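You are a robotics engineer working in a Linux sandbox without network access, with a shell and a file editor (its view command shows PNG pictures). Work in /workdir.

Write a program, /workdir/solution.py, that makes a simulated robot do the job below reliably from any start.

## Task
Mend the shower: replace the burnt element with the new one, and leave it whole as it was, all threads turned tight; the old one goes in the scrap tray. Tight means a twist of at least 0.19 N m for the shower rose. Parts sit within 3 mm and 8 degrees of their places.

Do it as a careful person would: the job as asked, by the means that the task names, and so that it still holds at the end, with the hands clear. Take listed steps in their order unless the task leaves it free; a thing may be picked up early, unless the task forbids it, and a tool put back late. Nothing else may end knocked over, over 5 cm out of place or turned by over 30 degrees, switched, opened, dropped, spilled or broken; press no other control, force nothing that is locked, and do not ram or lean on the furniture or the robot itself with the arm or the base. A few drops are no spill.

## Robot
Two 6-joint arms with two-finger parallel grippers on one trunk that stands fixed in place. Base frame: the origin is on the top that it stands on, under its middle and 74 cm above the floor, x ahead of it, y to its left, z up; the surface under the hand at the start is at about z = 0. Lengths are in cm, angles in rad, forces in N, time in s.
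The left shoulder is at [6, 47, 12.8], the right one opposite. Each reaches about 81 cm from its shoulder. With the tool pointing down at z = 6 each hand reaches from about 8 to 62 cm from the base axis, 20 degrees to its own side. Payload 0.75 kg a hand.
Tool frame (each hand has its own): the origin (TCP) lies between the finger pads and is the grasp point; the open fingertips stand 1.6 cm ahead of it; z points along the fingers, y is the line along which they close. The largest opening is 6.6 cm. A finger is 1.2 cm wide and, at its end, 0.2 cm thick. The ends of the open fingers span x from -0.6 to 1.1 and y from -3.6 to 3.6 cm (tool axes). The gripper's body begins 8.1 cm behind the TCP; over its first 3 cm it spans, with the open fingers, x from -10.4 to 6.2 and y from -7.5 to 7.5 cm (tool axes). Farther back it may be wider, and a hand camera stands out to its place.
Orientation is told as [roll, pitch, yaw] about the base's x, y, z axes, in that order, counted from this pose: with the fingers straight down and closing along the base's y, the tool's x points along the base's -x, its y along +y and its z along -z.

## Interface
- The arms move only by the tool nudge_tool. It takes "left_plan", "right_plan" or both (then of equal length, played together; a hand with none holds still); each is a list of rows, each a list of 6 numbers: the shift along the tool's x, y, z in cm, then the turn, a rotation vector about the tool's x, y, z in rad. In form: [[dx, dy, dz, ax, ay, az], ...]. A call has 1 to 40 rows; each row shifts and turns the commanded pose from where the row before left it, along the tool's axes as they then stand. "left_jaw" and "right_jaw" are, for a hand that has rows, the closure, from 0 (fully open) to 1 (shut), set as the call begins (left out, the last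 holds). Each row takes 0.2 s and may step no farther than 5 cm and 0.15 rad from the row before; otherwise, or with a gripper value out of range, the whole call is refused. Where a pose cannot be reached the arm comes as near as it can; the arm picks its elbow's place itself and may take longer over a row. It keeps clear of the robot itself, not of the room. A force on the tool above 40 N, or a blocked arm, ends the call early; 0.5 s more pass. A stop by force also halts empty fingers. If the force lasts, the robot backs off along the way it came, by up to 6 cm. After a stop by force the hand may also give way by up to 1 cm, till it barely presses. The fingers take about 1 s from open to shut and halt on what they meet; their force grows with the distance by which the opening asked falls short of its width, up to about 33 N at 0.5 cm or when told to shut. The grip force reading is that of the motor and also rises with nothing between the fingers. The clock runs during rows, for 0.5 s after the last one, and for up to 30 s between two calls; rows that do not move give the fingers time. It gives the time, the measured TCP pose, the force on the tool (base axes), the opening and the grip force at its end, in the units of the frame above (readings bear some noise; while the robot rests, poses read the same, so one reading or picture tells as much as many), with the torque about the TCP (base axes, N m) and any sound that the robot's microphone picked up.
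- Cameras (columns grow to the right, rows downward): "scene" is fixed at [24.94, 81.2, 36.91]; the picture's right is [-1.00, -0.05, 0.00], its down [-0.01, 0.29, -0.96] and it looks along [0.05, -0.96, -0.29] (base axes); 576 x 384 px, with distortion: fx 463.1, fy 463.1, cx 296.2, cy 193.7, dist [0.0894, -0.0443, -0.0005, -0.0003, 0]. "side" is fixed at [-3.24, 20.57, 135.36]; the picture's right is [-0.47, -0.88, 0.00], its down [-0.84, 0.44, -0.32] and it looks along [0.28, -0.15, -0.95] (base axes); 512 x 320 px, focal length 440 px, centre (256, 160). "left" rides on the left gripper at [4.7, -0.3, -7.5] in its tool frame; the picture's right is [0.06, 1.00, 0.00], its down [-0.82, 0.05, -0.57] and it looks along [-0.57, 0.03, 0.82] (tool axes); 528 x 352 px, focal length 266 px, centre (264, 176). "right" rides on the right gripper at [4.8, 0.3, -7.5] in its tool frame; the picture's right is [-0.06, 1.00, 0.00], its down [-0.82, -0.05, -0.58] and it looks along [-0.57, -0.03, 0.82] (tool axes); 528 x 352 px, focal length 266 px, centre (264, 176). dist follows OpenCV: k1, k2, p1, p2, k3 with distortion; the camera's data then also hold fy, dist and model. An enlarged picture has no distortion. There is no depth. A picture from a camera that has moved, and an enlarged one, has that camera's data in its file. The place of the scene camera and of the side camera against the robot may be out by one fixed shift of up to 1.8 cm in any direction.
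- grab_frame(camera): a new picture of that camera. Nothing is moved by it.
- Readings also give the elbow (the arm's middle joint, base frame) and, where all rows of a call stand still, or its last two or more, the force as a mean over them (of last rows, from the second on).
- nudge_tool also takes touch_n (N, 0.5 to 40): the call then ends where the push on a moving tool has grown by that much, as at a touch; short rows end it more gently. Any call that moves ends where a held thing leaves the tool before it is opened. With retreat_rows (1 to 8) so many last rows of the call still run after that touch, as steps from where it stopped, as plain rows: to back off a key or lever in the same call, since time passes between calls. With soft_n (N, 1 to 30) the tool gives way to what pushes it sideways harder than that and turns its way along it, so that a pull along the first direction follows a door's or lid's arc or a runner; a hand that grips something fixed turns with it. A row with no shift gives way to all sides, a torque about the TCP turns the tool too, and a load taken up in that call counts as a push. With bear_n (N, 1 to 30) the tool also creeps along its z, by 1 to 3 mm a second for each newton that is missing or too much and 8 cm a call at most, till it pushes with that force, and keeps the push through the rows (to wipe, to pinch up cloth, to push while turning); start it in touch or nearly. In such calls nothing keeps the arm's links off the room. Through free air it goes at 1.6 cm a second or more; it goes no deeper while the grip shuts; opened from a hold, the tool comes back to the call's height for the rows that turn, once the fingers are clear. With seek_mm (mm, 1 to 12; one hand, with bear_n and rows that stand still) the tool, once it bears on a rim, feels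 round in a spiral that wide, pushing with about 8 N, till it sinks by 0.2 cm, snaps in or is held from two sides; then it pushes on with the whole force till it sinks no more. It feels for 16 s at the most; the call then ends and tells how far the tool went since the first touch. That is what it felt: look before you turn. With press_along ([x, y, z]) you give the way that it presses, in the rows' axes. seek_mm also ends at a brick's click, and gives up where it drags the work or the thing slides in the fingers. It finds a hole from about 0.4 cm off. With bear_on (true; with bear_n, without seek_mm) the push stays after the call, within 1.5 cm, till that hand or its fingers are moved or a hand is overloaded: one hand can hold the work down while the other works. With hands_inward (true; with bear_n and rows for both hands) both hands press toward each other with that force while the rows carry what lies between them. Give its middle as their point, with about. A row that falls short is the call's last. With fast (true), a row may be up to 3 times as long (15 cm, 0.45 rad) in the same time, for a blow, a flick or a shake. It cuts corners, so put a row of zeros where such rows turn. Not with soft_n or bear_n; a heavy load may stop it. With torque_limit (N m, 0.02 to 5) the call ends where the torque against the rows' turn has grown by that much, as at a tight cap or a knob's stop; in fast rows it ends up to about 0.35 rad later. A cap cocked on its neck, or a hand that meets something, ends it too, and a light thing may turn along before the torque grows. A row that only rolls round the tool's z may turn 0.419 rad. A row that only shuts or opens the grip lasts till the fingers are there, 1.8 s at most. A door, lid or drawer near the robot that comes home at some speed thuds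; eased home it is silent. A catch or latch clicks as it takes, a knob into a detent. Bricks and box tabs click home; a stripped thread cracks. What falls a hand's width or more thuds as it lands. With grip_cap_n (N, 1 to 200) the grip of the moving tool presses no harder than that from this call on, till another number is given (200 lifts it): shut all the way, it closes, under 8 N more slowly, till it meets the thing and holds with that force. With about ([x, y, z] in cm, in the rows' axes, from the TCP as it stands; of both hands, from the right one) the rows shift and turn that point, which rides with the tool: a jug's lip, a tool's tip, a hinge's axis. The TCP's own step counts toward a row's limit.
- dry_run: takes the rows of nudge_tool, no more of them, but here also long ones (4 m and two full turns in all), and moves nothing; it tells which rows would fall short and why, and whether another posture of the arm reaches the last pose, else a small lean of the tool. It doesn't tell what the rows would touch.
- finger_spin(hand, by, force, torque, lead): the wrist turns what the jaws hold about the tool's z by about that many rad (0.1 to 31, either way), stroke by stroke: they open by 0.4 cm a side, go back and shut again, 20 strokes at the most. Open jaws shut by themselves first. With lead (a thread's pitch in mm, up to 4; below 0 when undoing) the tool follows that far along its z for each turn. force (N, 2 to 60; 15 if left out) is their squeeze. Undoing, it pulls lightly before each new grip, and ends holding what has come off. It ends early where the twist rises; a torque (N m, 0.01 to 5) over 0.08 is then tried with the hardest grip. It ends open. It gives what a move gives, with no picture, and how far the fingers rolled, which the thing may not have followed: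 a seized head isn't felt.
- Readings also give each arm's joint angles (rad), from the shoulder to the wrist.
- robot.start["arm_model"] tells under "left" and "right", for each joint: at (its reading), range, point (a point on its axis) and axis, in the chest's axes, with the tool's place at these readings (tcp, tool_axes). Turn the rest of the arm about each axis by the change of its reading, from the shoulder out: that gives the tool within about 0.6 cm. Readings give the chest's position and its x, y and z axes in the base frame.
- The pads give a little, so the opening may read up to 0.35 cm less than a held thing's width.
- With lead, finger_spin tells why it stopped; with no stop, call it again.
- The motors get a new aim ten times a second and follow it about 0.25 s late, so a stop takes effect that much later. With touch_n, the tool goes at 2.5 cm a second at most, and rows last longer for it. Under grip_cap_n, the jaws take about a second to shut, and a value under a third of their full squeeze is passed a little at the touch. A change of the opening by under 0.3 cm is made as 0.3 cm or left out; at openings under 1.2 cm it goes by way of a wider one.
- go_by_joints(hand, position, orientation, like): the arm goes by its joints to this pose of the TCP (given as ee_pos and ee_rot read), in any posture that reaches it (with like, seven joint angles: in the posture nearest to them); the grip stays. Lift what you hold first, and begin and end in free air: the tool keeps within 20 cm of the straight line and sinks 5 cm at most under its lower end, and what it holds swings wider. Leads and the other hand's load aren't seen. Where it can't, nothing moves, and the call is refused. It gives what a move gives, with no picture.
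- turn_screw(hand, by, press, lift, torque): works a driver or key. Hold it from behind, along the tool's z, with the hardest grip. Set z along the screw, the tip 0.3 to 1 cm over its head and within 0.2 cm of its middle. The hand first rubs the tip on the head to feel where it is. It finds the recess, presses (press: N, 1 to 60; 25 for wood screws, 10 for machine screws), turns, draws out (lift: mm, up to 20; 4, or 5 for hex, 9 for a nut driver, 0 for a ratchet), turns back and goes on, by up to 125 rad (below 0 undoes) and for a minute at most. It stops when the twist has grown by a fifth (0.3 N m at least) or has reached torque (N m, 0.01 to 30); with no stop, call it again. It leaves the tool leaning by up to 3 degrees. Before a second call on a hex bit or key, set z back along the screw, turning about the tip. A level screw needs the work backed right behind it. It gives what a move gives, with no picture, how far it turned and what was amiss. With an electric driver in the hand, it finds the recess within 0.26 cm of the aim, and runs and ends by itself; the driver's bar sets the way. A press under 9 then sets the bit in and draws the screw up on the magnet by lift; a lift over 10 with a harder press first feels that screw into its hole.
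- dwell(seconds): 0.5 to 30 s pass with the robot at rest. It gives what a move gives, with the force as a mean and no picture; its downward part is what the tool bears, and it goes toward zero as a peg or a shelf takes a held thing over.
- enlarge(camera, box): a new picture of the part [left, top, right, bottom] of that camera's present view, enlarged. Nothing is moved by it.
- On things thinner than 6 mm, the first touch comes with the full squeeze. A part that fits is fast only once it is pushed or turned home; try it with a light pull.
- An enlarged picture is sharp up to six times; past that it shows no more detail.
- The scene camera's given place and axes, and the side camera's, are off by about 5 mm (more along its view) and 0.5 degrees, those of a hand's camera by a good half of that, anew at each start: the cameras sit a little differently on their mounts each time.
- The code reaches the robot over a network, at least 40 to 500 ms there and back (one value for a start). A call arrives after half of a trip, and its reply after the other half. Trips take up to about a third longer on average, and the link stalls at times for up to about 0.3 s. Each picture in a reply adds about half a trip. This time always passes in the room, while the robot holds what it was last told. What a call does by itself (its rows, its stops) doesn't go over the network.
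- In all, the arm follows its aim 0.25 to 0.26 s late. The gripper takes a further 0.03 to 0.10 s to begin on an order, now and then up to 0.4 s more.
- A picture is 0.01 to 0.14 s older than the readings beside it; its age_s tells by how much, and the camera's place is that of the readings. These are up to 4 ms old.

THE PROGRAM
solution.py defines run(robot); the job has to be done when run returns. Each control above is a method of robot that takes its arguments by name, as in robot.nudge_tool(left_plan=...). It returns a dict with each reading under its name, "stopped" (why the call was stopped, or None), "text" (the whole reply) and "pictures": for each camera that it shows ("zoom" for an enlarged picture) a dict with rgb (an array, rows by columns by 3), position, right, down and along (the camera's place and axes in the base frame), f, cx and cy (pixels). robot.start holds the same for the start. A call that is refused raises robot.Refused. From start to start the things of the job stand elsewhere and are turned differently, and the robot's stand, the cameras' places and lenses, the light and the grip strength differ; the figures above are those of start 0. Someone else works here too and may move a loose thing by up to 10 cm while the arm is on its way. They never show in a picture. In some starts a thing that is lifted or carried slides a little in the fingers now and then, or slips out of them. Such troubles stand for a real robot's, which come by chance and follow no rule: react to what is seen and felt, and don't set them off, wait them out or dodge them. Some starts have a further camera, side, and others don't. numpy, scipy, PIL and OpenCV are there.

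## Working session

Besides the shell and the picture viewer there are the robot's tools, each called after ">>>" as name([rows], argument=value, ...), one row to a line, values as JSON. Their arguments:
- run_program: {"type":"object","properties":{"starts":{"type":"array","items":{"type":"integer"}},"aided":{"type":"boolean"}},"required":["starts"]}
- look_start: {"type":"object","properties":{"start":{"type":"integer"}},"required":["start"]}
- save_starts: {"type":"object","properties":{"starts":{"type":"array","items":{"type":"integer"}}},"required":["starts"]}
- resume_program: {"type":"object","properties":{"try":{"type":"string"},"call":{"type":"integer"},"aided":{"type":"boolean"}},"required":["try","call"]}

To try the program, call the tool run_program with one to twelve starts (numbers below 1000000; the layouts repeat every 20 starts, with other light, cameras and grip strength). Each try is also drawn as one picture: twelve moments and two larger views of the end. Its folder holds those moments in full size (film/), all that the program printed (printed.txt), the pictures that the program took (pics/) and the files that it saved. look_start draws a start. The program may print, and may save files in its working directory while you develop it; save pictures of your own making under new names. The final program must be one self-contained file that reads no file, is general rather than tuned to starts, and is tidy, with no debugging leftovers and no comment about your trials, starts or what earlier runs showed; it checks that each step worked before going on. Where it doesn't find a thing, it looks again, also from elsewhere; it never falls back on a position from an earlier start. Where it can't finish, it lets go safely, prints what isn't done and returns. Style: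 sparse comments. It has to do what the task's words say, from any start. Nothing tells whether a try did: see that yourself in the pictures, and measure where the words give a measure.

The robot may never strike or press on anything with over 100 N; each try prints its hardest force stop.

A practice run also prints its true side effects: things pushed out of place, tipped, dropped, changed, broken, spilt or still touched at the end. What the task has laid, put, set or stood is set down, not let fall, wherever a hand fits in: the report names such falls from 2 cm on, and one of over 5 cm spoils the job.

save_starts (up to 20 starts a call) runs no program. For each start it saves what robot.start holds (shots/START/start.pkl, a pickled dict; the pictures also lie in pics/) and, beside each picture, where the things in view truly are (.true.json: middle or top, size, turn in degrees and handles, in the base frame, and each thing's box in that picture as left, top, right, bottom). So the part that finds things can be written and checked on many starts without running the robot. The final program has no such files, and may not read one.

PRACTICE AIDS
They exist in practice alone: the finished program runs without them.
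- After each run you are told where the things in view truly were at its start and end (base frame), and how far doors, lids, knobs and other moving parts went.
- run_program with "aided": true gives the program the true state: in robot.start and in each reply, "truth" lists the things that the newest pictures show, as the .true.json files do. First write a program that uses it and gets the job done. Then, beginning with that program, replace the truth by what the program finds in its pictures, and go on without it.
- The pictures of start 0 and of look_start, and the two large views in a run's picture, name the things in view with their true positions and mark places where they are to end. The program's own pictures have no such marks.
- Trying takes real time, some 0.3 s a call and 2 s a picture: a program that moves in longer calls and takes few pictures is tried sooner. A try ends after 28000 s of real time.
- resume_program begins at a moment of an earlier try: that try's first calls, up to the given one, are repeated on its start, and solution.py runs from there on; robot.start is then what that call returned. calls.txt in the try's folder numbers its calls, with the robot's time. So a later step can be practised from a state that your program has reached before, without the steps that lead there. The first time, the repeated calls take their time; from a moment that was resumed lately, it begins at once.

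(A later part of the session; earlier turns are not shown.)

```bash
cd /workdir; wc -l src/*.py dev/*.py
```

```text
   113 src/a_geom.py
   271 src/b_view.py
   138 src/c_shapes.py
    71 src/d_chain.py
    74 src/d_room.py
   317 src/e_arm.py
    42 src/f_things.py
   200 src/g_bench.py
   364 src/h_job.py
    12 dev/an1.py
    21 dev/an2.py
    15 dev/an3.py
    60 dev/base0.py
    14 dev/c1.py
    74 dev/ctl0.py
    32 dev/e1.py
     7 dev/f1.py
    36 dev/f2.py
    41 dev/f3.py
    15 dev/g1.py
    36 dev/hooks.py
    11 dev/k1.py
    16 dev/k2.py
    19 dev/k3.py
    26 dev/kin.py
    64 dev/lib.py
    32 dev/logwrap.py
    21 dev/m1.py
    11 dev/mont.py
    29 dev/o1.py
    29 dev/s1.py
    13 dev/s2.py
    15 dev/s3.py
     8 dev/s4.py
    38 dev/s5.py
    14 dev/s6.py
    33 dev/s7.py
    14 dev/show.py
    11 dev/t1.py
    10 dev/tr.py
    12 dev/tr2.py
    32 dev/x1.py
    32 dev/x2.py
    80 dev/x3.py
    14 dev/x4.py
    35 dev/x5.py
     4 dev/x6.py
  2576 total
```

```bash
cd /workdir; cat src/a_geom.py src/b_view.py src/c_shapes.py
```

```text
"""Mends an electric shower: swaps its burnt element for the new one.

Lengths are in cm. Poses are 4x4 matrices. The hand cameras find every part by
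fitting its known outline to the picture.
"""
import itertools

import cv2
import numpy as np
from scipy import ndimage
from scipy.optimize import least_squares
from scipy.spatial import cKDTree
from scipy.spatial.transform import Rotation

X, Y, Z = np.eye(3)
TOOL_DOWN = np.diag([-1.0, 1.0, -1.0])


class Trouble(Exception):
    """A step did not work."""


class Lost(Trouble):
    """A thing is not in the hand, or not where it was."""

    def __init__(self, thing):
        super().__init__(f'lost the {thing.name}')
        self.thing = thing


# ---------------------------------------------------------------- geometry

def rot(vector):
    return cv2.Rodrigues(np.asarray(vector, float).reshape(3))[0]


def rotvec(matrix):
    return Rotation.from_matrix(matrix[:3, :3]).as_rotvec()


def frame(place=(0, 0, 0), axes=np.eye(3)):
    T = np.eye(4)
    T[:3, :3], T[:3, 3] = axes, place
    return T


def inv(T):
    return frame(-T[:3, :3].T @ T[:3, 3], T[:3, :3].T)


def apply(T, points):
    return np.asarray(points, float) @ T[:3, :3].T + T[:3, 3]


def twist(x):
    return frame(x[:3], rot(x[3:6]))


def untwist(T):
    return np.r_[T[:3, 3], rotvec(T)]


def nearest_rotation(matrix):
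    u, _, v = np.linalg.svd(matrix)
    return u @ v


def offset(a, b):
    """Shift and turn, in the base's axes, from pose a to pose b."""
    return np.r_[b[:3, 3] - a[:3, 3], rotvec(b[:3, :3] @ a[:3, :3].T)]


def moved(T, by):
    return frame(T[:3, 3] + by[:3], rot(by[3:]) @ T[:3, :3])


def shifted(T, by):
    return frame(T[:3, 3] + by, T[:3, :3])


def unit(v):
    return v / np.maximum(np.linalg.norm(v, axis=-1, keepdims=True), 1e-9)


def length(v):
    return float(np.linalg.norm(v))


def wrap(angle, period=2 * np.pi):
    return (angle + period / 2) % period - period / 2


def heading(v):
    return float(np.arctan2(v[1], v[0]))


def level(angle):
    return np.array([np.cos(angle), np.sin(angle), 0.0])


def angle_between(a, b):
    return float(np.arccos(np.clip(unit(a) @ unit(b), -1, 1)))


def turn_onto(a, b):
    """The smallest rotation that takes direction a to direction b."""
    return rot(unit(np.cross(a, b)) * angle_between(a, b))


def tool_axes(azimuth, lean=0.0, roll=0.0):
    """Fingers down, their tips swung by lean toward azimuth, then rolled."""
    return rot(Z * azimuth) @ rot(-Y * lean) @ TOOL_DOWN @ rot(Z * roll)


# ---------------------------------------------------------------- pictures

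def camera_pose(picture):
    axes = np.array([picture[k] for k in ('right', 'down', 'along')]).T
    return frame(picture['position'], nearest_rotation(axes))


class View:
    """A picture and the pose of its camera (x right, y down, z along)."""

    def __init__(self, picture, pose=None):
        self.rgb = np.asarray(picture['rgb'])
        self.height, self.width = self.rgb.shape[:2]
        self.f = picture['f']
        self.centre = np.array([picture['cx'], picture['cy']]) - 0.5
        self.dist = picture.get('dist')
        self.pose = camera_pose(picture) if pose is None else pose
        self.hidden = np.zeros((self.height, self.width), bool)
        self.log = np.log(cv2.GaussianBlur(self.rgb.astype(np.float32), (0, 0), 0.8) + 15)
        self._slopes = self._responses = None

    def project(self, points):
        p = apply(inv(self.pose), points)
        xy = p[..., :2] / np.maximum(p[..., 2:], 0.1)
        if self.dist is not None:
            r2 = np.minimum((xy ** 2).sum(-1, keepdims=True), 1)
            xy = xy * (1 + self.dist[0] * r2 + self.dist[1] * r2 ** 2)
        return self.centre + self.f * xy

    def rays(self, pixels):
        xy = (np.asarray(pixels, float) - self.centre) / self.f
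        if self.dist is not None:
            r2 = (xy ** 2).sum(-1, keepdims=True)
            xy = xy / (1 + self.dist[0] * r2 + self.dist[1] * r2 ** 2)
        return unit(np.concatenate([xy, np.ones_like(xy[..., :1])], -1)) @ self.pose[:3, :3].T

    def on_plane(self, pixels, z):
        rays, eye = self.rays(pixels), self.pose[:3, 3]
        return eye + rays * (z - eye[2]) / np.minimum(rays[..., 2:], -0.02)

    def scale_at(self, point):
        """Pixels per cm at that point."""
        return self.f / max(apply(inv(self.pose), point)[2], 1.0)

    def shows(self, pixels, margin=2):
        u, v = np.rint(pixels[..., 0]).astype(int), np.rint(pixels[..., 1]).astype(int)
        inside = (u >= margin) & (u < self.width - margin) & (v >= margin) & (v < self.height - margin)
        return inside & ~self.hidden[np.clip(v, 0, self.height - 1), np.clip(u, 0, self.width - 1)]

    def sample(self, image, pixels):
        grid = np.asarray(pixels, np.float32).reshape(-1, pixels.shape[-2], 2)
        out = cv2.remap(image, grid, None, cv2.INTER_LINEAR, borderMode=cv2.BORDER_REPLICATE)
        return out.reshape(pixels.shape[:-1] + image.shape[2:])

    def slopes(self):
        """Picture gradients of brightness and of two colour contrasts."""
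        if self._slopes is None:
            r, g, b = cv2.split(self.log)
            soft = [cv2.GaussianBlur(c, (0, 0), 1.0) for c in (2 * (r - g), 1.2 * (r + g - 2 * b))]
            image = cv2.merge([(r + g + b) / 3] + soft)
            self._slopes = [cv2.Sobel(image, cv2.CV_32F, dx, 1 - dx, scale=0.125) for dx in (1, 0)]
        return self._slopes

    def responses(self):
        """Half-size, widened maps of edge strength: 16 signed directions, then 8 unsigned."""
        if self._responses is None:
            gx, gy = self.slopes()
            maps = [None] * 24
            for k in range(8):
                nx, ny, _ = level(k * np.pi / 8).astype(np.float32)
                across, along = gx * nx + gy * ny, gy * nx - gx * ny
                strength = np.sqrt((across ** 2).sum(-1)) - 0.9 * np.sqrt((along ** 2).sum(-1))
                strength = np.maximum(strength, 0) * ~self.hidden
                strength /= strength + 0.02
                for index, keep in ((k, across[..., 0] > 0), (k + 8, across[..., 0] < 0), (k + 16, True)):
                    wide = cv2.dilate(strength * keep, np.ones((5, 5), np.uint8))
                    maps[index] = cv2.GaussianBlur(wide, (0, 0), 1.5)[::2, ::2]
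            self._responses = maps
        return self._responses

    def tint(self):
        r, g, b = cv2.split(cv2.GaussianBlur(self.log, (0, 0), 1.0))
        return cv2.merge([r - g, b - g])

    def bare(self, table_tint):
        """The pixels that show the bare table: smooth patches of its tint, and their shaded rims."""
        steep, tint = np.sqrt(sum(g ** 2 for g in self.slopes()).sum(-1)), self.tint() - table_tint
        patches, count = ndimage.label((steep < 0.025) & ~self.hidden)
        sizes = np.bincount(patches.ravel(), minlength=count + 1)
        means = [np.bincount(patches.ravel(), tint[..., k].ravel()) / np.maximum(sizes, 1) for k in (0, 1)]
        table = (np.hypot(*means) < 0.09) & (sizes > 60) & (np.arange(count + 1) > 0)
        apart = np.linalg.norm(tint, axis=-1)
        return ndimage.binary_dilation(table[patches] & (apart < 0.2), iterations=9,
                                       mask=(apart < 0.11) & (steep < 0.07) & ~self.hidden)

    def hide(self, points, grow=0):
        """Marks the convex outline of these points as covered."""
        mask = np.zeros(self.hidden.shape, np.uint8)
        hull = cv2.convexHull(np.clip(self.project(points), -9000, 9000).astype(np.int32))
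        cv2.fillConvexPoly(mask, hull, 1)
        if grow:
            cv2.polylines(mask, [hull], True, 1, 2 * int(grow) + 1)
        self.hidden |= mask > 0


# ---------------------------------------------------------------- outline fitting
# An edge is an array of rows: point, tangent, direction toward its brighter side (or zeros).

def segment(a, b, count, bright=(0, 0, 0)):
    a, b = np.array(a, float), np.array(b, float)
    points = a + (np.arange(count)[:, None] + 0.5) / count * (b - a)
    return np.hstack([points, np.tile(np.r_[unit(b - a), bright], (count, 1))])


def ring(radius, z, count, bright=0, centre=(0, 0)):
    """bright is +1 where the outside is the brighter, -1 for the inside."""
    a = np.arange(count) * 2 * np.pi / count
    out = np.c_[np.cos(a), np.sin(a), 0 * a]
    return np.hstack([out * radius + [*centre, z], np.cross(Z, out), out * bright])


def flanks(eye, low, high, count, bright=0, centre=(0, 0)):
    """The two outline edges of a cone from (radius, z) low to high, as seen from eye."""
    (r0, z0), (r1, z1) = low, high
    middle = np.array([*centre, 0.0])
    eye = eye - middle
    cosine = (r0 + (r1 - r0) / (z1 - z0) * (eye[2] - z0)) / max(length(eye[:2]), 1e-6)
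    if abs(cosine) > 0.97:
        return np.zeros((0, 9))
    sides = [level(heading(eye) + s * np.arccos(cosine)) for s in (1, -1)]
    return np.vstack([segment(middle + d * r0 + Z * z0, middle + d * r1 + Z * z1, count, d * bright)
                      for d in sides])


def box_edges(eye, low, high, spacing, rounding=0.0, bright=0):
    """The edges of a box that face the eye; of a rounded box, only its outline."""
    edges, ends = [np.zeros((0, 9))], np.array([np.add(low, rounding), np.subtract(high, rounding)])
    facing = np.array([eye < ends[0], eye > ends[1]])
    for k in range(3):
        i, j = (k + 1) % 3, (k + 2) % 3
        for si, sj in ((0, 0), (0, 1), (1, 0), (1, 1)):
            faces = int(facing[si, i]) + int(facing[sj, j])
            if faces == 1 or (faces == 2 and not rounding):
                a, b = ends.copy()
                a[i], a[j] = b[i], b[j] = ends[si, i], ends[sj, j]
                out = unit(np.cross(b - a, eye - a))
                out *= np.sign(out @ (a - ends.mean(0)))
                a, b = a + 0.04 * (b - a) + rounding * out, b - 0.04 * (b - a) + rounding * out
                edges.append(segment(a, b, max(2, int(length(b - a) / spacing)), out * bright))
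    return np.vstack(edges)


def in_lathe(points, profile, centre=(0, 0)):
    """Whether points lie inside a solid of revolution given by (radius, z) pairs."""
    radii, heights = np.array(profile).T
    radius = np.hypot(points[..., 0] - centre[0], points[..., 1] - centre[1])
    return radius < np.interp(points[..., 2], heights, radii, left=0, right=0)


def in_box(points, low, high):
    return np.all((points > low) & (points < high), -1)


def unhidden(edges, eye, solid, reach):
    steps = 0.12 + reach * np.linspace(0, 1, 48) ** 1.5
    path = edges[:, None, :3] + unit(eye - edges[:, :3])[:, None] * steps[:, None]
    return edges[~solid(path).any(1)]


def outline(view, model, pose):
    """The model's visible edges with their pixels, normals and expected contrast signs."""
    edges = model(apply(inv(pose), view.pose[:3, 3]))
    pixels = view.project(apply(pose, edges[:, :3]))
    along = view.project(apply(pose, edges[:, :3] + 0.01 * edges[:, 3:6])) - pixels
    normals = unit(along[:, ::-1] * [1, -1])
    toward = view.project(apply(pose, edges[:, :3] + 0.01 * edges[:, 6:9])) - pixels
    return edges, pixels, normals, np.sign((toward * normals).sum(1))


def contrast(view, pixels, normals, signs):
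    """Edge strength across the normals; pixels has one row of places for each edge point."""
    gx, gy = (view.sample(g, pixels) for g in view.slopes())
    nx, ny = normals[:, 0, None, None], normals[:, 1, None, None]
    across, along = gx * nx + gy * ny, gy * nx - gx * ny
    strength = np.linalg.norm(across, axis=-1) - 0.7 * np.linalg.norm(along, axis=-1)
    wrong = across[..., 0] * signs[:, None] < 0
    return np.where(wrong | ~view.shows(pixels), 0, np.maximum(strength, 0))


def match_edges(view, model, pose, reach):
    """Looks for each visible edge point within reach pixels across the edge."""
    edges, pixels, normals, signs = outline(view, model, pose)
    seen = view.shows(pixels, 3)
    edges, pixels, normals, signs = edges[seen], pixels[seen], normals[seen], signs[seen]
    if not len(edges):
        return edges, pixels, normals, np.zeros(0)
    steps = np.arange(-reach - 1, reach + 1.01, 0.5)
    c = contrast(view, pixels[:, None] + normals[:, None] * steps[:, None], normals, signs)
    before, here, after = c[:, :-2], c[:, 1:-1], c[:, 2:]
    merit = here / (here + 0.04) * np.exp(-0.5 * (steps[1:-1] / reach) ** 2)
    merit[(here < before) | (here < after)] = 0
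    rows, best = np.arange(len(c)), merit.argmax(1)
    b, h, a = before[rows, best], here[rows, best], after[rows, best]
    offset = steps[1:-1][best] + 0.25 * np.clip((a - b) / np.maximum(2 * h - a - b, 1e-6), -1, 1)
    weights = np.where((merit[rows, best] > 0) & (h > 0.008), h / (h + 0.02), 0)
    return edges, pixels + normals * offset[:, None], normals, weights


class Fit:
    """A fitted pose, the share of its outline that the picture bears out, and how well it is fixed."""

    def __init__(self, pose, support=0.0, count=0, information=None):
        self.pose, self.support, self.count, self.information = pose, support, count, information


def fit_outline(view, model, pose, spread, reaches=(8, 5, 3, 2), prior=None):
    """Refines a pose on the picture's edges; spread is how far it may be from prior, in its own axes."""
    prior = pose if prior is None else prior
    spread = np.asarray(spread, float)
    for reach in reaches:
        edges, found, normals, weights = match_edges(view, model, pose, reach)
        if np.count_nonzero(weights) < 10:
            return Fit(pose)
        for _ in range(4):
            def misses(x):
                return ((view.project(apply(pose @ twist(x), edges[:, :3])) - found) * normals).sum(1)
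            miss = misses(np.zeros(6))
            slope = np.array([misses(step) - miss for step in np.eye(6) * 1e-4]).T * 1e4
            w = 0.5 * weights / (1 + (miss / (0.35 * reach)) ** 2) ** 2
            normal = slope.T @ (slope * w[:, None]) + np.diag(spread ** -2)
            pull = slope.T @ (w * miss) + untwist(inv(prior) @ pose) / spread ** 2
            pose = pose @ twist(-np.linalg.solve(normal, pull))
    edges, found, normals, weights = match_edges(view, model, pose, 2)
    if len(edges) < 10:
        return Fit(pose)
    miss = ((view.project(apply(pose, edges[:, :3])) - found) * normals).sum(1)
    return Fit(pose, float(np.mean((weights > 0.4) & (abs(miss) < 1.3))), len(edges), normal)


def search_outline(view, model, poses, reach, keep=3):
    """Slides each pose across the picture by up to reach cm; gives the best placings."""
    maps, results = view.responses(), []
    height, width = maps[0].shape
    for pose in poses:
        _, pixels, normals, signs = outline(view, model, pose)
        if len(pixels) < 10:
            continue
        span = int(min(reach * view.scale_at(pose[:3, 3]) / 2, 90)) + 1
        facing = normals * np.where(signs == 0, 1, signs)[:, None]
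        kinds = np.rint(np.arctan2(facing[:, 1], facing[:, 0]) * 8 / np.pi).astype(int) % 16
        kinds = np.where(signs == 0, 16 + kinds % 8, kinds)
        score = np.zeros((2 * span + 1, 2 * span + 1), np.float32)
        corners = np.rint(np.clip(pixels, -9000, 9000) / 2).astype(int) - span
        for (u, v), kind in zip(corners, kinds):
            u0, u1 = max(u, 0), min(u + 2 * span + 1, width)
            v0, v1 = max(v, 0), min(v + 2 * span + 1, height)
            if u0 < u1 and v0 < v1:
                score[v0 - v:v1 - v, u0 - u:u1 - u] += maps[kind][v0:v1, u0:u1]
        move = 2.0 * (np.array(np.unravel_index(score.argmax(), score.shape))[::-1] - span)
        eye, spot = view.pose[:3, 3], view.project(pose[:3, 3])
        swing = turn_onto(view.rays(spot), view.rays(spot + move))
        results.append((score.max() / len(pixels), frame(eye + swing @ (pose[:3, 3] - eye), pose[:3, :3])))
    return [pose for _, pose in sorted(results, key=lambda r: -r[0])[:keep]]


def locate(view, model, poses, reach, spread, keep=4, prior=None):
    """The best fit of the model within reach of any of these poses."""
    fits = [fit_outline(view, model, pose, spread, (12, 8, 5, 3, 2), prior)
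            for pose in search_outline(view, model, poses, reach, keep)]
    return max(fits, key=lambda fit: fit.support * fit.count ** 0.2, default=Fit(np.eye(4)))


# ---------------------------------------------------------------- the fingers (tool frame)

def finger_corners(opening, side):
    """Upper and lower corner of the tip, and far points on the lower and the outer edge."""
    corners = np.array([[0.6, 0, 1.6], [0.6, 0.17, 1.6], [-0.384, 0, 1.6],
                        [-1.879, 0.416, -2.5], [1.132, 1.474, -1.2]])
    return (corners + Y * opening / 2) * [1, side, 1]


def fingers_model(opening):
    def edges(eye):
        parts = []
        for side in (1, -1):
            top, outer, low, low_far, outer_far = finger_corners(opening, side)
            parts += [segment(0.88 * top + 0.12 * low, 0.88 * low + 0.12 * top, 12, -side * Y),
                      segment(0.96 * low + 0.04 * low_far, low_far, 24, -side * Y),
                      segment(0.95 * outer + 0.05 * outer_far, outer_far, 24, X + 0.3 * Z)]
        return np.vstack(parts)
    return edges


def hide_fingers(view, tool, opening):
    for side in (1, -1):
        top, outer, low, low_far, outer_far = finger_corners(opening, side)
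        wedge = [top, outer, low, low + 1.5 * (low_far - low), outer + 2.2 * (outer_far - outer)]
        root = [(x, side * (opening / 2 + y), -4.6) for x in (-2.55, 2.7) for y in (1.0, 8)]
        for points in (wedge, root):
            view.hide(apply(tool, points), grow=2 + view.f / 200)


# ---------------------------------------------------------------- the shower (frame: under its axis, x along the pipe)

BOARD = np.array([[-6.17, -7.44, 0.31], [13.38, 7.44, 2.03]])
PIPE = frame((0, 0, 5.13), rot(Y * np.pi / 2))
PIPE_RADIUS, PIPE_END = 1.08, 13.5
BODY = [(3.5, 1.8), (4.97, 4.5), (4.97, 7.4)]
SEAT = 7.5
ROSE = [(5.04, 0.0), (5.04, 1.49), (2.74, 5.17), (2.74, 7.2)]
NECK_OUTER, NECK_INNER, NECK_TOP = 4.6, 4.2, 8.5
PEDESTAL, PEDESTAL_TOP = 1.78, 8.6
HOLE_RADIUS, PIN_SPACING, PIN_RADIUS, PIN_LENGTH = 0.25, 0.755, 0.18, 0.89
FOOT = np.array([[-0.55, -1.29, 0.0], [0.55, 1.29, 0.61]])
CORE = [(0.65, 0.5), (0.65, 0.95), (0.9, 1.0), (0.9, 3.65), (0.97, 3.7), (0.97, 4.47)]
TRAY, TRAY_FLOOR = np.array([[-5.0, -6.5, 0.0], [5.0, 6.5, 3.0]]), 0.4
CUP = [(2.1, 0.0), (2.1, 6.25), (1.95, 6.4)]


def placed(edges, pose):
    R = pose[:3, :3].T
    return np.hstack([apply(pose, edges[:, :3]), edges[:, 3:6] @ R, edges[:, 6:] @ R])


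def slim(profile, by=0.04):
    return [(r - by, min(z, profile[-1][1] - by)) for r, z in profile]


class Shape:
    """edges(eye) gives the candidate edges, inside(points) tells what hides them."""

    def __init__(self, edges, inside, size):
        self.edges, self.inside, self.size = edges, inside, size

    def __call__(self, eye):
        return unhidden(self.edges(eye), eye, self.inside, self.size)

    def at(self, pose):
        back = inv(pose)
        return Shape(lambda eye: placed(self.edges(apply(back, eye)), pose),
                     lambda points: self.inside(apply(back, points)), self.size)

    def blank(self):
        """The shape as a mere cover, with no edges of its own."""
        return Shape(lambda eye: np.zeros((0, 9)), self.inside, self.size)

    def __add__(self, other):
        return Shape(lambda eye: np.vstack([self.edges(eye), other.edges(eye)]),
                     lambda points: self.inside(points) | other.inside(points), max(self.size, other.size))


def base_edges(eye):
    return np.vstack([box_edges(eye, *BOARD, 1.0),
                      placed(flanks(apply(inv(PIPE), eye), (PIPE_RADIUS, 5.5), (PIPE_RADIUS, PIPE_END), 10, -1), PIPE),
                      flanks(eye, (5.01, 4.5), (5.01, 7.2), 5, -1)])


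def in_base(points):
    pipe = [(PIPE_RADIUS - 0.05, 0), (PIPE_RADIUS - 0.05, PIPE_END)]
    return (in_box(points, BOARD[0] + 0.05, BOARD[1] - 0.05) | in_lathe(points, BODY)
            | in_lathe(apply(inv(PIPE), points), pipe))


def rose_edges(eye):
    skirt, shoulder, neck, top = ROSE
    return np.vstack([ring(*shoulder, 48), ring(*neck, 32), ring(*top, 40), flanks(eye, shoulder, neck, 10, -1),
                      flanks(eye, (neck[0], neck[1] + 0.2), (top[0], top[1] - 0.3), 6),
                      flanks(eye, skirt, shoulder, 4, -1)])


def socket_edges(eye):
    holes = [ring(HOLE_RADIUS, PEDESTAL_TOP, 8, 1, (0, side * PIN_SPACING)) for side in (1, -1)]
    return np.vstack([ring(NECK_OUTER, NECK_TOP, 40, -1), ring(NECK_INNER, NECK_TOP, 72, 1),
                      ring(PEDESTAL, PEDESTAL_TOP, 32, -1)] + holes)


def in_socket(points):
    radius, z = np.hypot(points[..., 0], points[..., 1]), points[..., 2]
    wall = (radius > NECK_INNER + 0.04) & (radius < NECK_OUTER - 0.04) & (z < NECK_TOP - 0.04)
    return (z > 7) & (wall | (radius < PEDESTAL - 0.04) & (z < PEDESTAL_TOP - 0.04))


def cup_edges(eye):
    foot, shoulder, top = CUP
    return np.vstack([ring(*foot, 32), ring(*shoulder, 40), flanks(eye, foot, shoulder, 20)])


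def element_edges(eye):
    low, high = CORE[-2:]
    edges = [box_edges(eye, *FOOT, 0.17, 0.12), flanks(eye, (low[0], low[1] + 0.1), (high[0], high[1] - 0.1), 6),
             ring(*low, 24), ring(high[0] - 0.03, high[1], 24)]
    for pin in ((0, PIN_SPACING), (0, -PIN_SPACING)):
        edges += [flanks(eye, (PIN_RADIUS, 0.15 - PIN_LENGTH), (PIN_RADIUS, -0.08), 6, 0, pin),
                  ring(0.1, -PIN_LENGTH, 6, 0, pin)]
    return np.vstack(edges)


def in_element(points):
    pin = [(PIN_RADIUS - 0.03, 0.08 - PIN_LENGTH), (PIN_RADIUS - 0.03, 0)]
    return (in_box(points, FOOT[0] + 0.08, FOOT[1] - 0.08) | in_lathe(points, slim(CORE))
            | in_lathe(points, pin, (0, PIN_SPACING)) | in_lathe(points, pin, (0, -PIN_SPACING)))


BASE_SHAPE = Shape(base_edges, in_base, 14) + Shape(socket_edges, in_socket, 10)
ROSE_SHAPE = Shape(rose_edges, lambda points: in_lathe(points, slim(ROSE)), 12)
CUP_SHAPE = Shape(cup_edges, lambda points: in_lathe(points, slim(CUP)), 8)
ELEMENT_SHAPE = Shape(element_edges, in_element, 4)
TRAY_SHAPE = Shape(lambda eye: box_edges(eye, *TRAY, 0.4, 0.2), lambda points: in_box(points, 0, 0), 1)
```

```bash
cd /workdir; cat src/d_chain.py src/d_room.py src/e_arm.py
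```

```text
# ---------------------------------------------------------------- kinematics

def angle_about(axis, a, b):
    """The turn about axis that takes a toward b."""
    return float(np.arctan2(np.cross(a, b) @ axis, a @ b - (a @ axis) * (b @ axis)))


class Chain:
    """One arm's six joints, from the robot's own description of them."""

    def __init__(self, model, chest):
        self.used = [i for i, axis in enumerate(model['axis']) if any(axis)]
        self.limits = np.array(model['range'])[self.used]
        self.axes = unit(np.array(model['axis'])[self.used])
        self.points = np.array(model['point'])[self.used] + chest
        self.tool = frame(np.array(model['tcp']) + chest, nearest_rotation(np.array(model['tool_axes']).T))
        self.tool, self.axes, self.points = self.links(-np.array(model['at'])[self.used])
        self.shoulder, self.elbow, self.wrist = self.points[[1, 2, 4]]
        self.wrist_in_tool = apply(inv(self.tool), self.wrist)
        self.roll_sense = np.sign(self.axes[5] @ self.tool[:3, 2])

    def links(self, q):
        """The tool's pose and each joint's axis and place."""
        T, axes, points = np.eye(4), [], []
        for axis, point, angle in zip(self.axes, self.points, q):
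            axes.append(T[:3, :3] @ axis)
            points.append(apply(T, point))
            R = rot(axis * angle)
            T = T @ frame(point - R @ point, R)
        return T @ self.tool, np.array(axes), np.array(points)

    def forward(self, q):
        return self.links(q)[0]

    def jacobian(self, q):
        T, axes, points = self.links(q)
        return np.vstack([np.cross(axes, T[:3, 3] - points).T, axes.T])

    def inverse(self, T):
        """Joint angles with the elbow up and the wrist bent down, or None if out of reach."""
        upper, fore = self.elbow - self.shoulder, self.wrist - self.elbow
        reach = apply(T, self.wrist_in_tool) - self.shoulder
        cosine = (reach @ reach - upper @ upper - fore @ fore) / (2 * length(upper) * length(fore))
        if abs(cosine) > 1:
            return None
        a = self.axes
        q = np.zeros(6)
        q[2] = np.arccos(cosine) - angle_about(a[2], upper, fore)
        q[0] = angle_about(a[0], np.cross(a[1], Z), reach)
        q[1] = angle_about(a[1], upper + rot(a[2] * q[2]) @ fore, rot(-a[0] * q[0]) @ reach)
        arm = rot(a[0] * q[0]) @ rot(a[1] * q[1]) @ rot(a[2] * q[2])
        wrist = arm.T @ T[:3, :3] @ self.tool[:3, :3].T
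        q[4] = angle_between(a[5], wrist @ a[5])
        q[3] = angle_about(a[3], np.cross(a[4], a[5]), wrist @ a[5])
        rest = rot(-a[4] * q[4]) @ rot(-a[3] * q[3]) @ wrist
        q[5] = angle_about(a[5], a[4], rest @ a[4])
        return self.refine(T, q, 1)

    def refine(self, T, q, rounds=3):
        """The joint angles near q that give this pose."""
        weights = np.array([1, 1, 1, 20, 20, 20.0])
        for _ in range(rounds):
            J, miss = self.jacobian(q) * weights[:, None], offset(self.forward(q), T) * weights
            q = q + np.linalg.solve(J.T @ J + 0.01 * np.eye(6), J.T @ miss)
        return q

    def margin(self, q):
        """How far the posture is from the joints' stops, a straight elbow and a straight wrist."""
        return min((q - self.limits[:, 0]).min(), (self.limits[:, 1] - q).min(), q[2] - 0.25, q[4] - 0.2)


# ---------------------------------------------------------------- what the hands must keep clear of

def lattice(low, high, spacing):
    axes = [np.linspace(a, b, int((b - a) / spacing) + 2) for a, b in zip(low, high)]
    return np.stack(np.meshgrid(*axes), -1).reshape(-1, len(axes))


HOUSING = np.vstack([lattice((-4, -7.5, -11), (3, 7.5, -8.1), 3), lattice((-10.4, -3, -12), (-4, 3, -8.1), 3),
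                     lattice((3, -3, -11), (6.2, 3, -7.5), 3)])
FINGER = np.array([(x, y, 1.6 - back) for back in (0, 1, 2, 3.5, 5, 6.5, 8)
                   for x in (-0.4 - 0.37 * back, 0.6 + 0.2 * back) for y in (0.1 * back, 0.17 + 0.45 * back)])


def hand_points(opening):
    finger = FINGER + Y * opening / 2
    return np.vstack([HOUSING, finger, finger * [1, -1, 1]])


def post(centre, radius, top):
    def distance(points):
        sides = np.c_[np.linalg.norm(points[:, :2] - centre[:2], axis=1) - radius, points[:, 2] - top]
        return np.linalg.norm(np.maximum(sides, 0), axis=1) + np.minimum(sides.max(1), 0)
    return distance


def slab(pose, low, high):
    def distance(points):
        local = apply(inv(pose), points)
        sides = np.maximum(np.subtract(low, local), local - high)
        return np.linalg.norm(np.maximum(sides, 0), axis=1) + np.minimum(sides.max(1), 0)
    return distance


class Room:
    """Named solids, each a function from points to their distances."""

    def __init__(self):
        self.solids = {'table': lambda points: points[:, 2], 'trunk': post(np.zeros(2), 5.5, 45)}

    def distance(self, points, but=()):
        return min(solid(points).min() for name, solid in self.solids.items() if name not in but)


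class TableMap:
    """The cells of the table top that some picture has shown bare."""

    CELL = 0.4
    CORNER = np.array([0.0, -52.0])
    PLACES = np.stack(np.meshgrid(np.arange(160) * CELL + CORNER[0], np.arange(250) * CELL + CORNER[1], [0.0],
                                  indexing='ij'), -1)[:, :, 0]

    def __init__(self):
        self.bare = np.zeros(self.PLACES.shape[:2], bool)

    def note(self, view, bare):
        pixels, local = view.project(self.PLACES), apply(inv(view.pose), self.PLACES)
        steep = np.linalg.norm(local, axis=-1) < 1.8 * view.pose[2, 3]
        self.bare |= steep & (local[..., 2] > 1) & view.shows(pixels) & (view.sample(bare * np.float32(1), pixels) > 0.9)

    def room_around(self, known=()):
        """A function that gives the free radius round points; what the known solids cover counts as free."""
        free, places = self.bare.copy(), self.PLACES.reshape(-1, 3) + Z
        for solid, rim in known:
            free |= (solid(places) < rim).reshape(free.shape)
        free = ~ndimage.binary_opening(~free, np.ones((3, 3)), border_value=1)
        radius = ndimage.distance_transform_edt(np.pad(free, 1))[1:-1, 1:-1] * self.CELL
        return lambda points: ndimage.map_coordinates(radius, ((points[:, :2] - self.CORNER) / self.CELL).T, order=1)

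    def clutter(self, known, height=2.0):
        """A solid for the low things that stand wherever the table was not seen bare."""
        room = self.room_around(known)
        return lambda points: np.hypot(room(points), np.maximum(points[:, 2] - height, 0))


# ---------------------------------------------------------------- how far the tools are from their readings

def cross_matrix(v):
    return np.cross(np.eye(3), v)


def lever(arm):
    """Maps a shift and a turn about one point to those of another point, arm away from it."""
    M = np.eye(6)
    M[:3, 3:] = -cross_matrix(arm)
    return M


def both(R):
    return np.kron(np.eye(2), R)


class Bias:
    """A Gaussian process over the tools' reading errors, fed by sightings of the fixed shower."""

    LOCAL = np.array([0.08] * 3 + [0.005] * 3) ** 2
    DRIFT = np.array([0.05] * 3 + [0.003] * 3) ** 2
    NOISE = np.array([0.015] * 3 + [0.002] * 3) ** 2
    SHOWER = np.array([1.5, 1.5, 0, 0, 0, 0.04])

    def __init__(self):
        self.shower, self.sightings, self.weights = None, [], None

    def effects(self, arm, q):
        """How the shower's place and each arm's flaws show in this tool's pose."""
        T = arm.chain.forward(q)
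        wrist = T[:3, :3] @ rot(-arm.chain.roll_sense * q[5] * Z)
        own = np.hstack([arm.chain.jacobian(q) * [0.025, 0.025, 0.025, 0.05, 0.03, 0.05],
                         np.eye(6)[:, :3] * 0.6, both(wrist)[:, 3:] * 0.025,
                         both(T[:3, :3]) * ([0.06] * 3 + [0.006] * 3)])
        return np.hstack([lever(T[:3, 3] - self.shower[:3, 3]) * self.SHOWER,
                          own * (arm.hand == 'left'), own * (arm.hand == 'right')])

    def kinship(self, arm, q, number):
        """Covariance with each sighting of what the flaws leave unexplained."""
        near = np.exp(-0.5 * (((self.postures - q) / [0.5, 0.4, 0.5, 0.6, 0.6, 2.5]) ** 2).sum(1))
        recent = np.exp(-abs(np.arange(len(near)) - number) / 2)
        return (near * (self.hands == arm.hand))[:, None] * (self.LOCAL + self.DRIFT * recent[:, None])

    def add(self, arm, fit):
        """fit is the shower as seen while the arm stands where it is."""
        if self.shower is None:
            self.shower = frame(fit.pose[:3, 3] * [1, 1, 0], rot(Z * heading(fit.pose[:3, 0])))
        tool = inv(fit.pose) @ arm.pose
        to_tool = lever(tool[:3, 3])
        self.sightings.append((arm, arm.q, arm.read, tool, 6 * to_tool @ np.linalg.inv(fit.information) @ to_tool.T))
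        self.sightings = self.sightings[:12] + self.sightings[12:][-30:]
        self.update()

    def update(self):
        arms, postures, reads, tools, doubts = zip(*self.sightings)
        self.hands, self.postures = np.array([arm.hand for arm in arms]), np.array(postures)
        R, effects = both(self.shower[:3, :3]), np.vstack(list(map(self.effects, arms, postures)))
        K = effects @ effects.T
        for i, (arm, q, doubt) in enumerate(zip(arms, postures, doubts)):
            K[6 * i:6 * i + 6] += np.hstack([np.diag(k) for k in self.kinship(arm, q, i)])
            K[6 * i:6 * i + 6, 6 * i:6 * i + 6] += R @ doubt @ R.T + np.diag(self.NOISE)
        errors = [offset(read, self.shower @ tool) for read, tool in zip(reads, tools)]
        self.weights = np.linalg.solve(K, np.concatenate(errors)).reshape(-1, 6)
        self.flaws = effects.T @ self.weights.ravel()

    def recentre(self):
        """Puts the shower where the sightings so far say that it stands."""
        self.shower = moved(self.shower, -self.SHOWER * self.flaws[:6])
        self.update()

    def at(self, arm, q):
        if self.weights is None:
            return np.zeros(6)
        local = self.kinship(arm, q, len(self.weights) - 1) * self.weights
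        return self.effects(arm, q) @ self.flaws + local.sum(0)


# ---------------------------------------------------------------- an arm

FULL_OPENING = 6.6
LIFTS = [(0.1, 0), (0, 0.1), (0.1, 0.1), (0.2, 0.1), (0.1, 0.2), (0.2, 0.2), (0.3, 0.3), (0.45, 0.45)]


class Arm:
    """Moves one arm by its joints, taking up their play, and closes the loop on the readings."""

    PLAY = np.array([0.003, 0.015, 0.007, 0.004, 0.004, 0.003])
    STIFFNESS = np.array([50.0, 280.0, 250.0, 14.0, 45.0, 12.0]) * 100

    def __init__(self, robot, hand, bias, room):
        self.robot, self.hand, self.bias, self.room = robot, hand, bias, room
        self.chain = Chain(robot.start['arm_model'][hand], np.array(robot.start['chest position']))
        self.heard, self.held, self.table_tint = [], None, None
        self.take(robot.start)
        self.aim, self.slack, self.strain = self.q, np.zeros(6), np.zeros(6)
        self.given_mount = self.mount = inv(self.read) @ camera_pose(robot.start['pictures'][hand])

    def take(self, reply):
        self.reply = reply
        self.opening, self.force, self.torque = (
            np.array(reply[f'{self.hand}_{key}'], float) for key in ('grip_width', 'contact_force', 'ft_torque'))
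        axes = Rotation.from_euler('xyz', reply[f'{self.hand}_ee_rot']).as_matrix() @ TOOL_DOWN
        self.read = frame(reply[f'{self.hand}_ee_pos'], axes)
        self.q = self.chain.refine(self.read, np.array(reply[f'{self.hand}_joint angles'])[self.chain.used])
        self.stopped = reply.get('stopped')
        if reply.get('heard'):
            self.heard.append(str(reply['heard']))

    @property
    def pose(self):
        """Where the tool truly is, as far as known."""
        return moved(self.read, self.bias.at(self, self.q))

    def joints_for(self, pose):
        q = self.chain.inverse(moved(pose, -self.bias.at(self, self.q)))
        for _ in range(2):
            q = None if q is None else self.chain.inverse(moved(pose, -self.bias.at(self, q)))
        return q

    def command(self, aims, pace=1.0, jaw=None, rest=1, **options):
        """Leads the aim through these joint angles."""
        poses = [self.chain.forward(self.aim)]
        for a, b in zip([self.aim] + aims, aims):
            fine = [self.chain.forward(a + (b - a) * s) for s in np.linspace(0, 1, 9)]
            moves = np.array([offset(u, v) for u, v in zip(fine, fine[1:])])
            size = 8 * max(np.linalg.norm(moves[:, :3], axis=1).max() / 4,
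                           np.linalg.norm(moves[:, 3:], axis=1).max() / 0.14)
            count = int(size / pace) + 1
            poses += [self.chain.forward(a + (b - a) * (k + 1) / count) for k in range(count)]
        rows = [untwist(inv(a) @ b).tolist() for a, b in zip(poses, poses[1:])] + [[0.0] * 6] * rest
        if jaw is not None:
            options[f'{self.hand}_jaw'] = jaw
        before, change = self.q, (aims[-1] - self.aim if aims else 0)
        self.aim = self.aim + change
        for first in range(0, len(rows), 40):
            self.take(self.robot.nudge_tool(**{f'{self.hand}_plan': rows[first:first + 40]}, **options))
            if self.stopped:
                self.aim, self.slack, self.strain = self.q, self.PLAY * [0, 1, 1, 0, 0, 0], np.zeros(6)
            if self.held and self.opening < 0.6 * self.held.width:
                raise Lost(self.held)
            if self.stopped:
                return False
        lag = self.slack + self.strain + change - (self.q - before)
        self.slack = np.clip(lag, -self.PLAY, self.PLAY)
        self.strain = lag - self.slack
        return True

    def step(self, dq, **options):
        """Turns the joints by dq, the play taken up first."""
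        sense = np.clip(dq / 0.002, -1, 1)
        take_up = abs(sense) * (np.sign(dq) * self.PLAY - self.slack)
        return self.command([self.aim + take_up, self.aim + take_up + dq], **options)

    def facing(self, point):
        """The azimuth of a point as seen from the shoulder."""
        return heading(point - self.chain.shoulder)

    def body(self, q, opening):
        """Points on the hand and its load, and along the middle of the wrist and forearm."""
        T, _, joints = self.chain.links(q)
        T = moved(T, self.bias.at(self, q))
        limbs = np.vstack([np.linspace(apply(T, -14 * Z), joints[4], 3), np.linspace(joints[4], joints[2], 8)])
        load = [apply(self.held.grip, self.held.points)] if self.held else []
        return apply(T, np.vstack([hand_points(opening)] + load)), limbs

    def gap(self, q, opening=None, but=()):
        """How far the arm and what it holds are from the things in the room."""
        hand, limbs = self.body(q, self.opening if opening is None else opening)
        but = (self.hand, *but)
        return min(self.room.distance(hand, but), self.room.distance(limbs, but) - 5)

    def stand(self):
        """Enters the arm, as it stands, among the things that the other one avoids."""
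        tree = cKDTree(np.vstack(self.body(self.q, self.opening)))
        self.room.solids[self.hand] = lambda points: tree.query(points)[0] - 5

    def reaches(self, pose, gap=None, margin=0.03, **options):
        q = self.joints_for(pose)
        return q is not None and self.chain.margin(q) > margin and (gap is None or self.gap(q, **options) > gap)

    def route(self, goal, gap=2.5):
        """Joint angles to go through so that the arm keeps clear on its way to the goal."""
        ends = [(self.chain.forward(q)[:3, 3], self.gap(q) - 0.3) for q in (self.q, goal)]

        def clear(a, b):
            for q in np.linspace(a, b, int(np.abs((b - a) * [30, 30, 25, 12, 12, 6]).max()) + 3)[1:]:
                place = self.chain.forward(q)[:3, 3]
                wanted = min(gap, *(has + 0.15 * length(place - end) for end, has in ends))
                if self.chain.margin(q) < -0.05 or self.gap(q) < wanted:
                    return False
            return True

        def raised(q, by):
            return q - by * np.array([0, 1, 0, 0, 0, 0])

        start, chance = self.q, np.random.default_rng(0)
        ways = [[]] + [[raised(start, a), raised(goal, b)] for a, b in LIFTS]
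        ways += [[raised(start, 0.15), raised((start + goal) / 2, 0.25) + chance.normal(0, 0.3, 6), raised(goal, 0.15)]
                 for _ in range(40)]
        for way in ways:
            if all(clear(a, b) for a, b in zip([start] + way, way + [goal])):
                return way + [goal]
        raise Trouble(f'no clear way for the {self.hand} arm')

    def travel(self, pose, pace=1.0, **options):
        """Goes to a pose through free air."""
        for _ in range(3):
            goal = self.joints_for(pose)
            if goal is None:
                raise Trouble(f'the {self.hand} arm cannot reach a pose')
            way, lead = self.route(goal), self.aim - self.q - self.slack
            last = np.sign(goal - ([self.q] + way)[-2]) * self.PLAY
            arrived = self.command([q + lead for q in way[:-1]] + [goal + lead + last], pace, **options)
            self.strain = np.zeros(6)
            if arrived and np.abs(self.q - goal).max() < 0.08:
                return
            if arrived:
                self.aim = self.q + lead + self.slack
        raise Trouble(f'the {self.hand} arm is held up on its way')

    def correction(self, pose):
        """The joint change toward a nearby pose; small ones spare the sticky shoulder."""
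        miss = offset(self.pose, pose)
        dq = self.chain.refine(moved(self.read, miss), self.q) - self.q
        if abs(dq[1]) < 0.004 and self.slack[1] * np.sign(dq[1]) < 0.7 * self.PLAY[1]:
            weights = np.array([1, 1, 1, 4, 4, 4.0])
            J = self.chain.jacobian(self.q) * weights[:, None] * [1, 0, 1, 1, 1, 1]
            dq = np.linalg.solve(J.T @ J + 0.5 * np.eye(6), J.T @ (miss * weights))
        return dq

    def settle(self, pose, within=0.1, tries=6, **options):
        """Homes in on a nearby pose in free air."""
        for _ in range(tries):
            miss = offset(self.pose, pose)
            if length(miss[:3]) < within and length(miss[3:]) < 0.01 + within / 12:
                return True
            self.strain = np.zeros(6)
            if not self.step(self.correction(pose), **options):
                return False
        return length(offset(self.pose, pose)[:3]) < 2 * within

    def slide(self, pose, stride=1.0, pace=0.3):
        """Goes straight to a pose, stride by stride, steering back onto the line."""
        start = self.pose
        way = offset(start, pose)
        count = int(max(length(way[:3]), 15 * length(way[3:])) / stride) + 1
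        for k in range(count):
            self.strain = np.zeros(6)
            if not self.step(self.correction(moved(start, way * (k + 1) / count)), pace=pace):
                return False
        return True

    def push(self, force, pace=0.1):
        """Adds this force, in N, to what the tool presses with, and hardly tilts it."""
        return self.step(self.chain.jacobian(self.q)[:3].T @ force / self.STIFFNESS, pace=pace)

    def roll_to(self, angle, **options):
        """Turns the last joint alone; angles grow clockwise as seen along the fingers."""
        return self.step(np.eye(6)[5] * (self.chain.roll_sense * angle - self.q[5]), **options)

    @property
    def roll(self):
        return self.chain.roll_sense * self.q[5]

    def ease(self):
        """Takes off what the tool presses with."""
        return self.command([self.aim - self.strain - self.slack], pace=0.3)

    def open(self, width=FULL_OPENING):
        return self.command([], jaw=float(np.clip(1 - width / FULL_OPENING, 0, 1)), rest=3, grip_cap_n=200)

    def shut(self, force=200):
        self.command([], jaw=1.0, rest=6, grip_cap_n=force)
        return float(self.opening)

    def look(self, points=None, border=12):
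        """A picture from the hand's camera, enlarged on these points."""
        if points is None:
            picture = self.robot.grab_frame(camera=self.hand)['pictures'][self.hand]
        else:
            whole = View(self.robot.start['pictures'][self.hand], self.pose @ self.mount)
            pixels, size = whole.project(points), np.array([whole.width, whole.height])
            low, high = np.clip(pixels.min(0) - border, 0, size), np.clip(pixels.max(0) + border, 0, size)
            half = size / 2 * np.clip(((high - low) / size).max(), 0.17, 1)
            middle = np.clip((low + high) / 2, half, size - half)
            box = [int(round(v)) for v in (*(middle - half), *(middle + half))]
            picture = self.robot.enlarge(camera=self.hand, box=box)['pictures']['zoom']
        self.read = camera_pose(picture) @ inv(self.given_mount)
        self.q = self.chain.refine(self.read, self.q, 1)
        view = View(picture, self.pose @ self.mount)
        hide_fingers(view, self.pose, self.opening)
        return view

    def vantage(self, target, distance, azimuth, tilt):
        """A pose from which the camera sees the target past the fingers, about as asked."""
        swing = wrap(self.facing(target) - azimuth)
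        changes = lattice((0, -3, -1), (4, 3, 2), 1.01)
        for turn, steeper, farther in sorted(changes, key=lambda c: abs(c) @ [1, 1.1, 1.3]):
            axes = tool_axes(azimuth + swing * turn / 4, tilt - 0.3 + 0.15 * steeper)
            place = target - axes @ (self.mount[:3, 3] + distance * (1 + 0.12 * farther) * unit(Z - 0.31 * X))
            if self.reaches(frame(place, axes), 2.5):
                return frame(place, axes)
        return None

    def calibrate(self):
        """Finds how the camera sits on the hand from the outline of the fingers."""
        picture = self.robot.enlarge(camera=self.hand, box=[114, 70, 414, 270])['pictures']['zoom']
        given = self.given_mount = inv(self.read) @ camera_pose(picture)
        depths = [frame(given[:3, 2] * depth) for depth in np.arange(-1.8, 1.9, 0.2)]
        fit = locate(View(picture, given), fingers_model(self.opening), depths, 1.4,
                     [0.5] * 3 + [0.005] * 3, prior=np.eye(4))
        self.mount = inv(fit.pose) @ given if fit.support > 0.7 else given
        self.table_tint = np.median(self.look().tint()[:80].reshape(-1, 2), 0)
        return fit.support > 0.85
```

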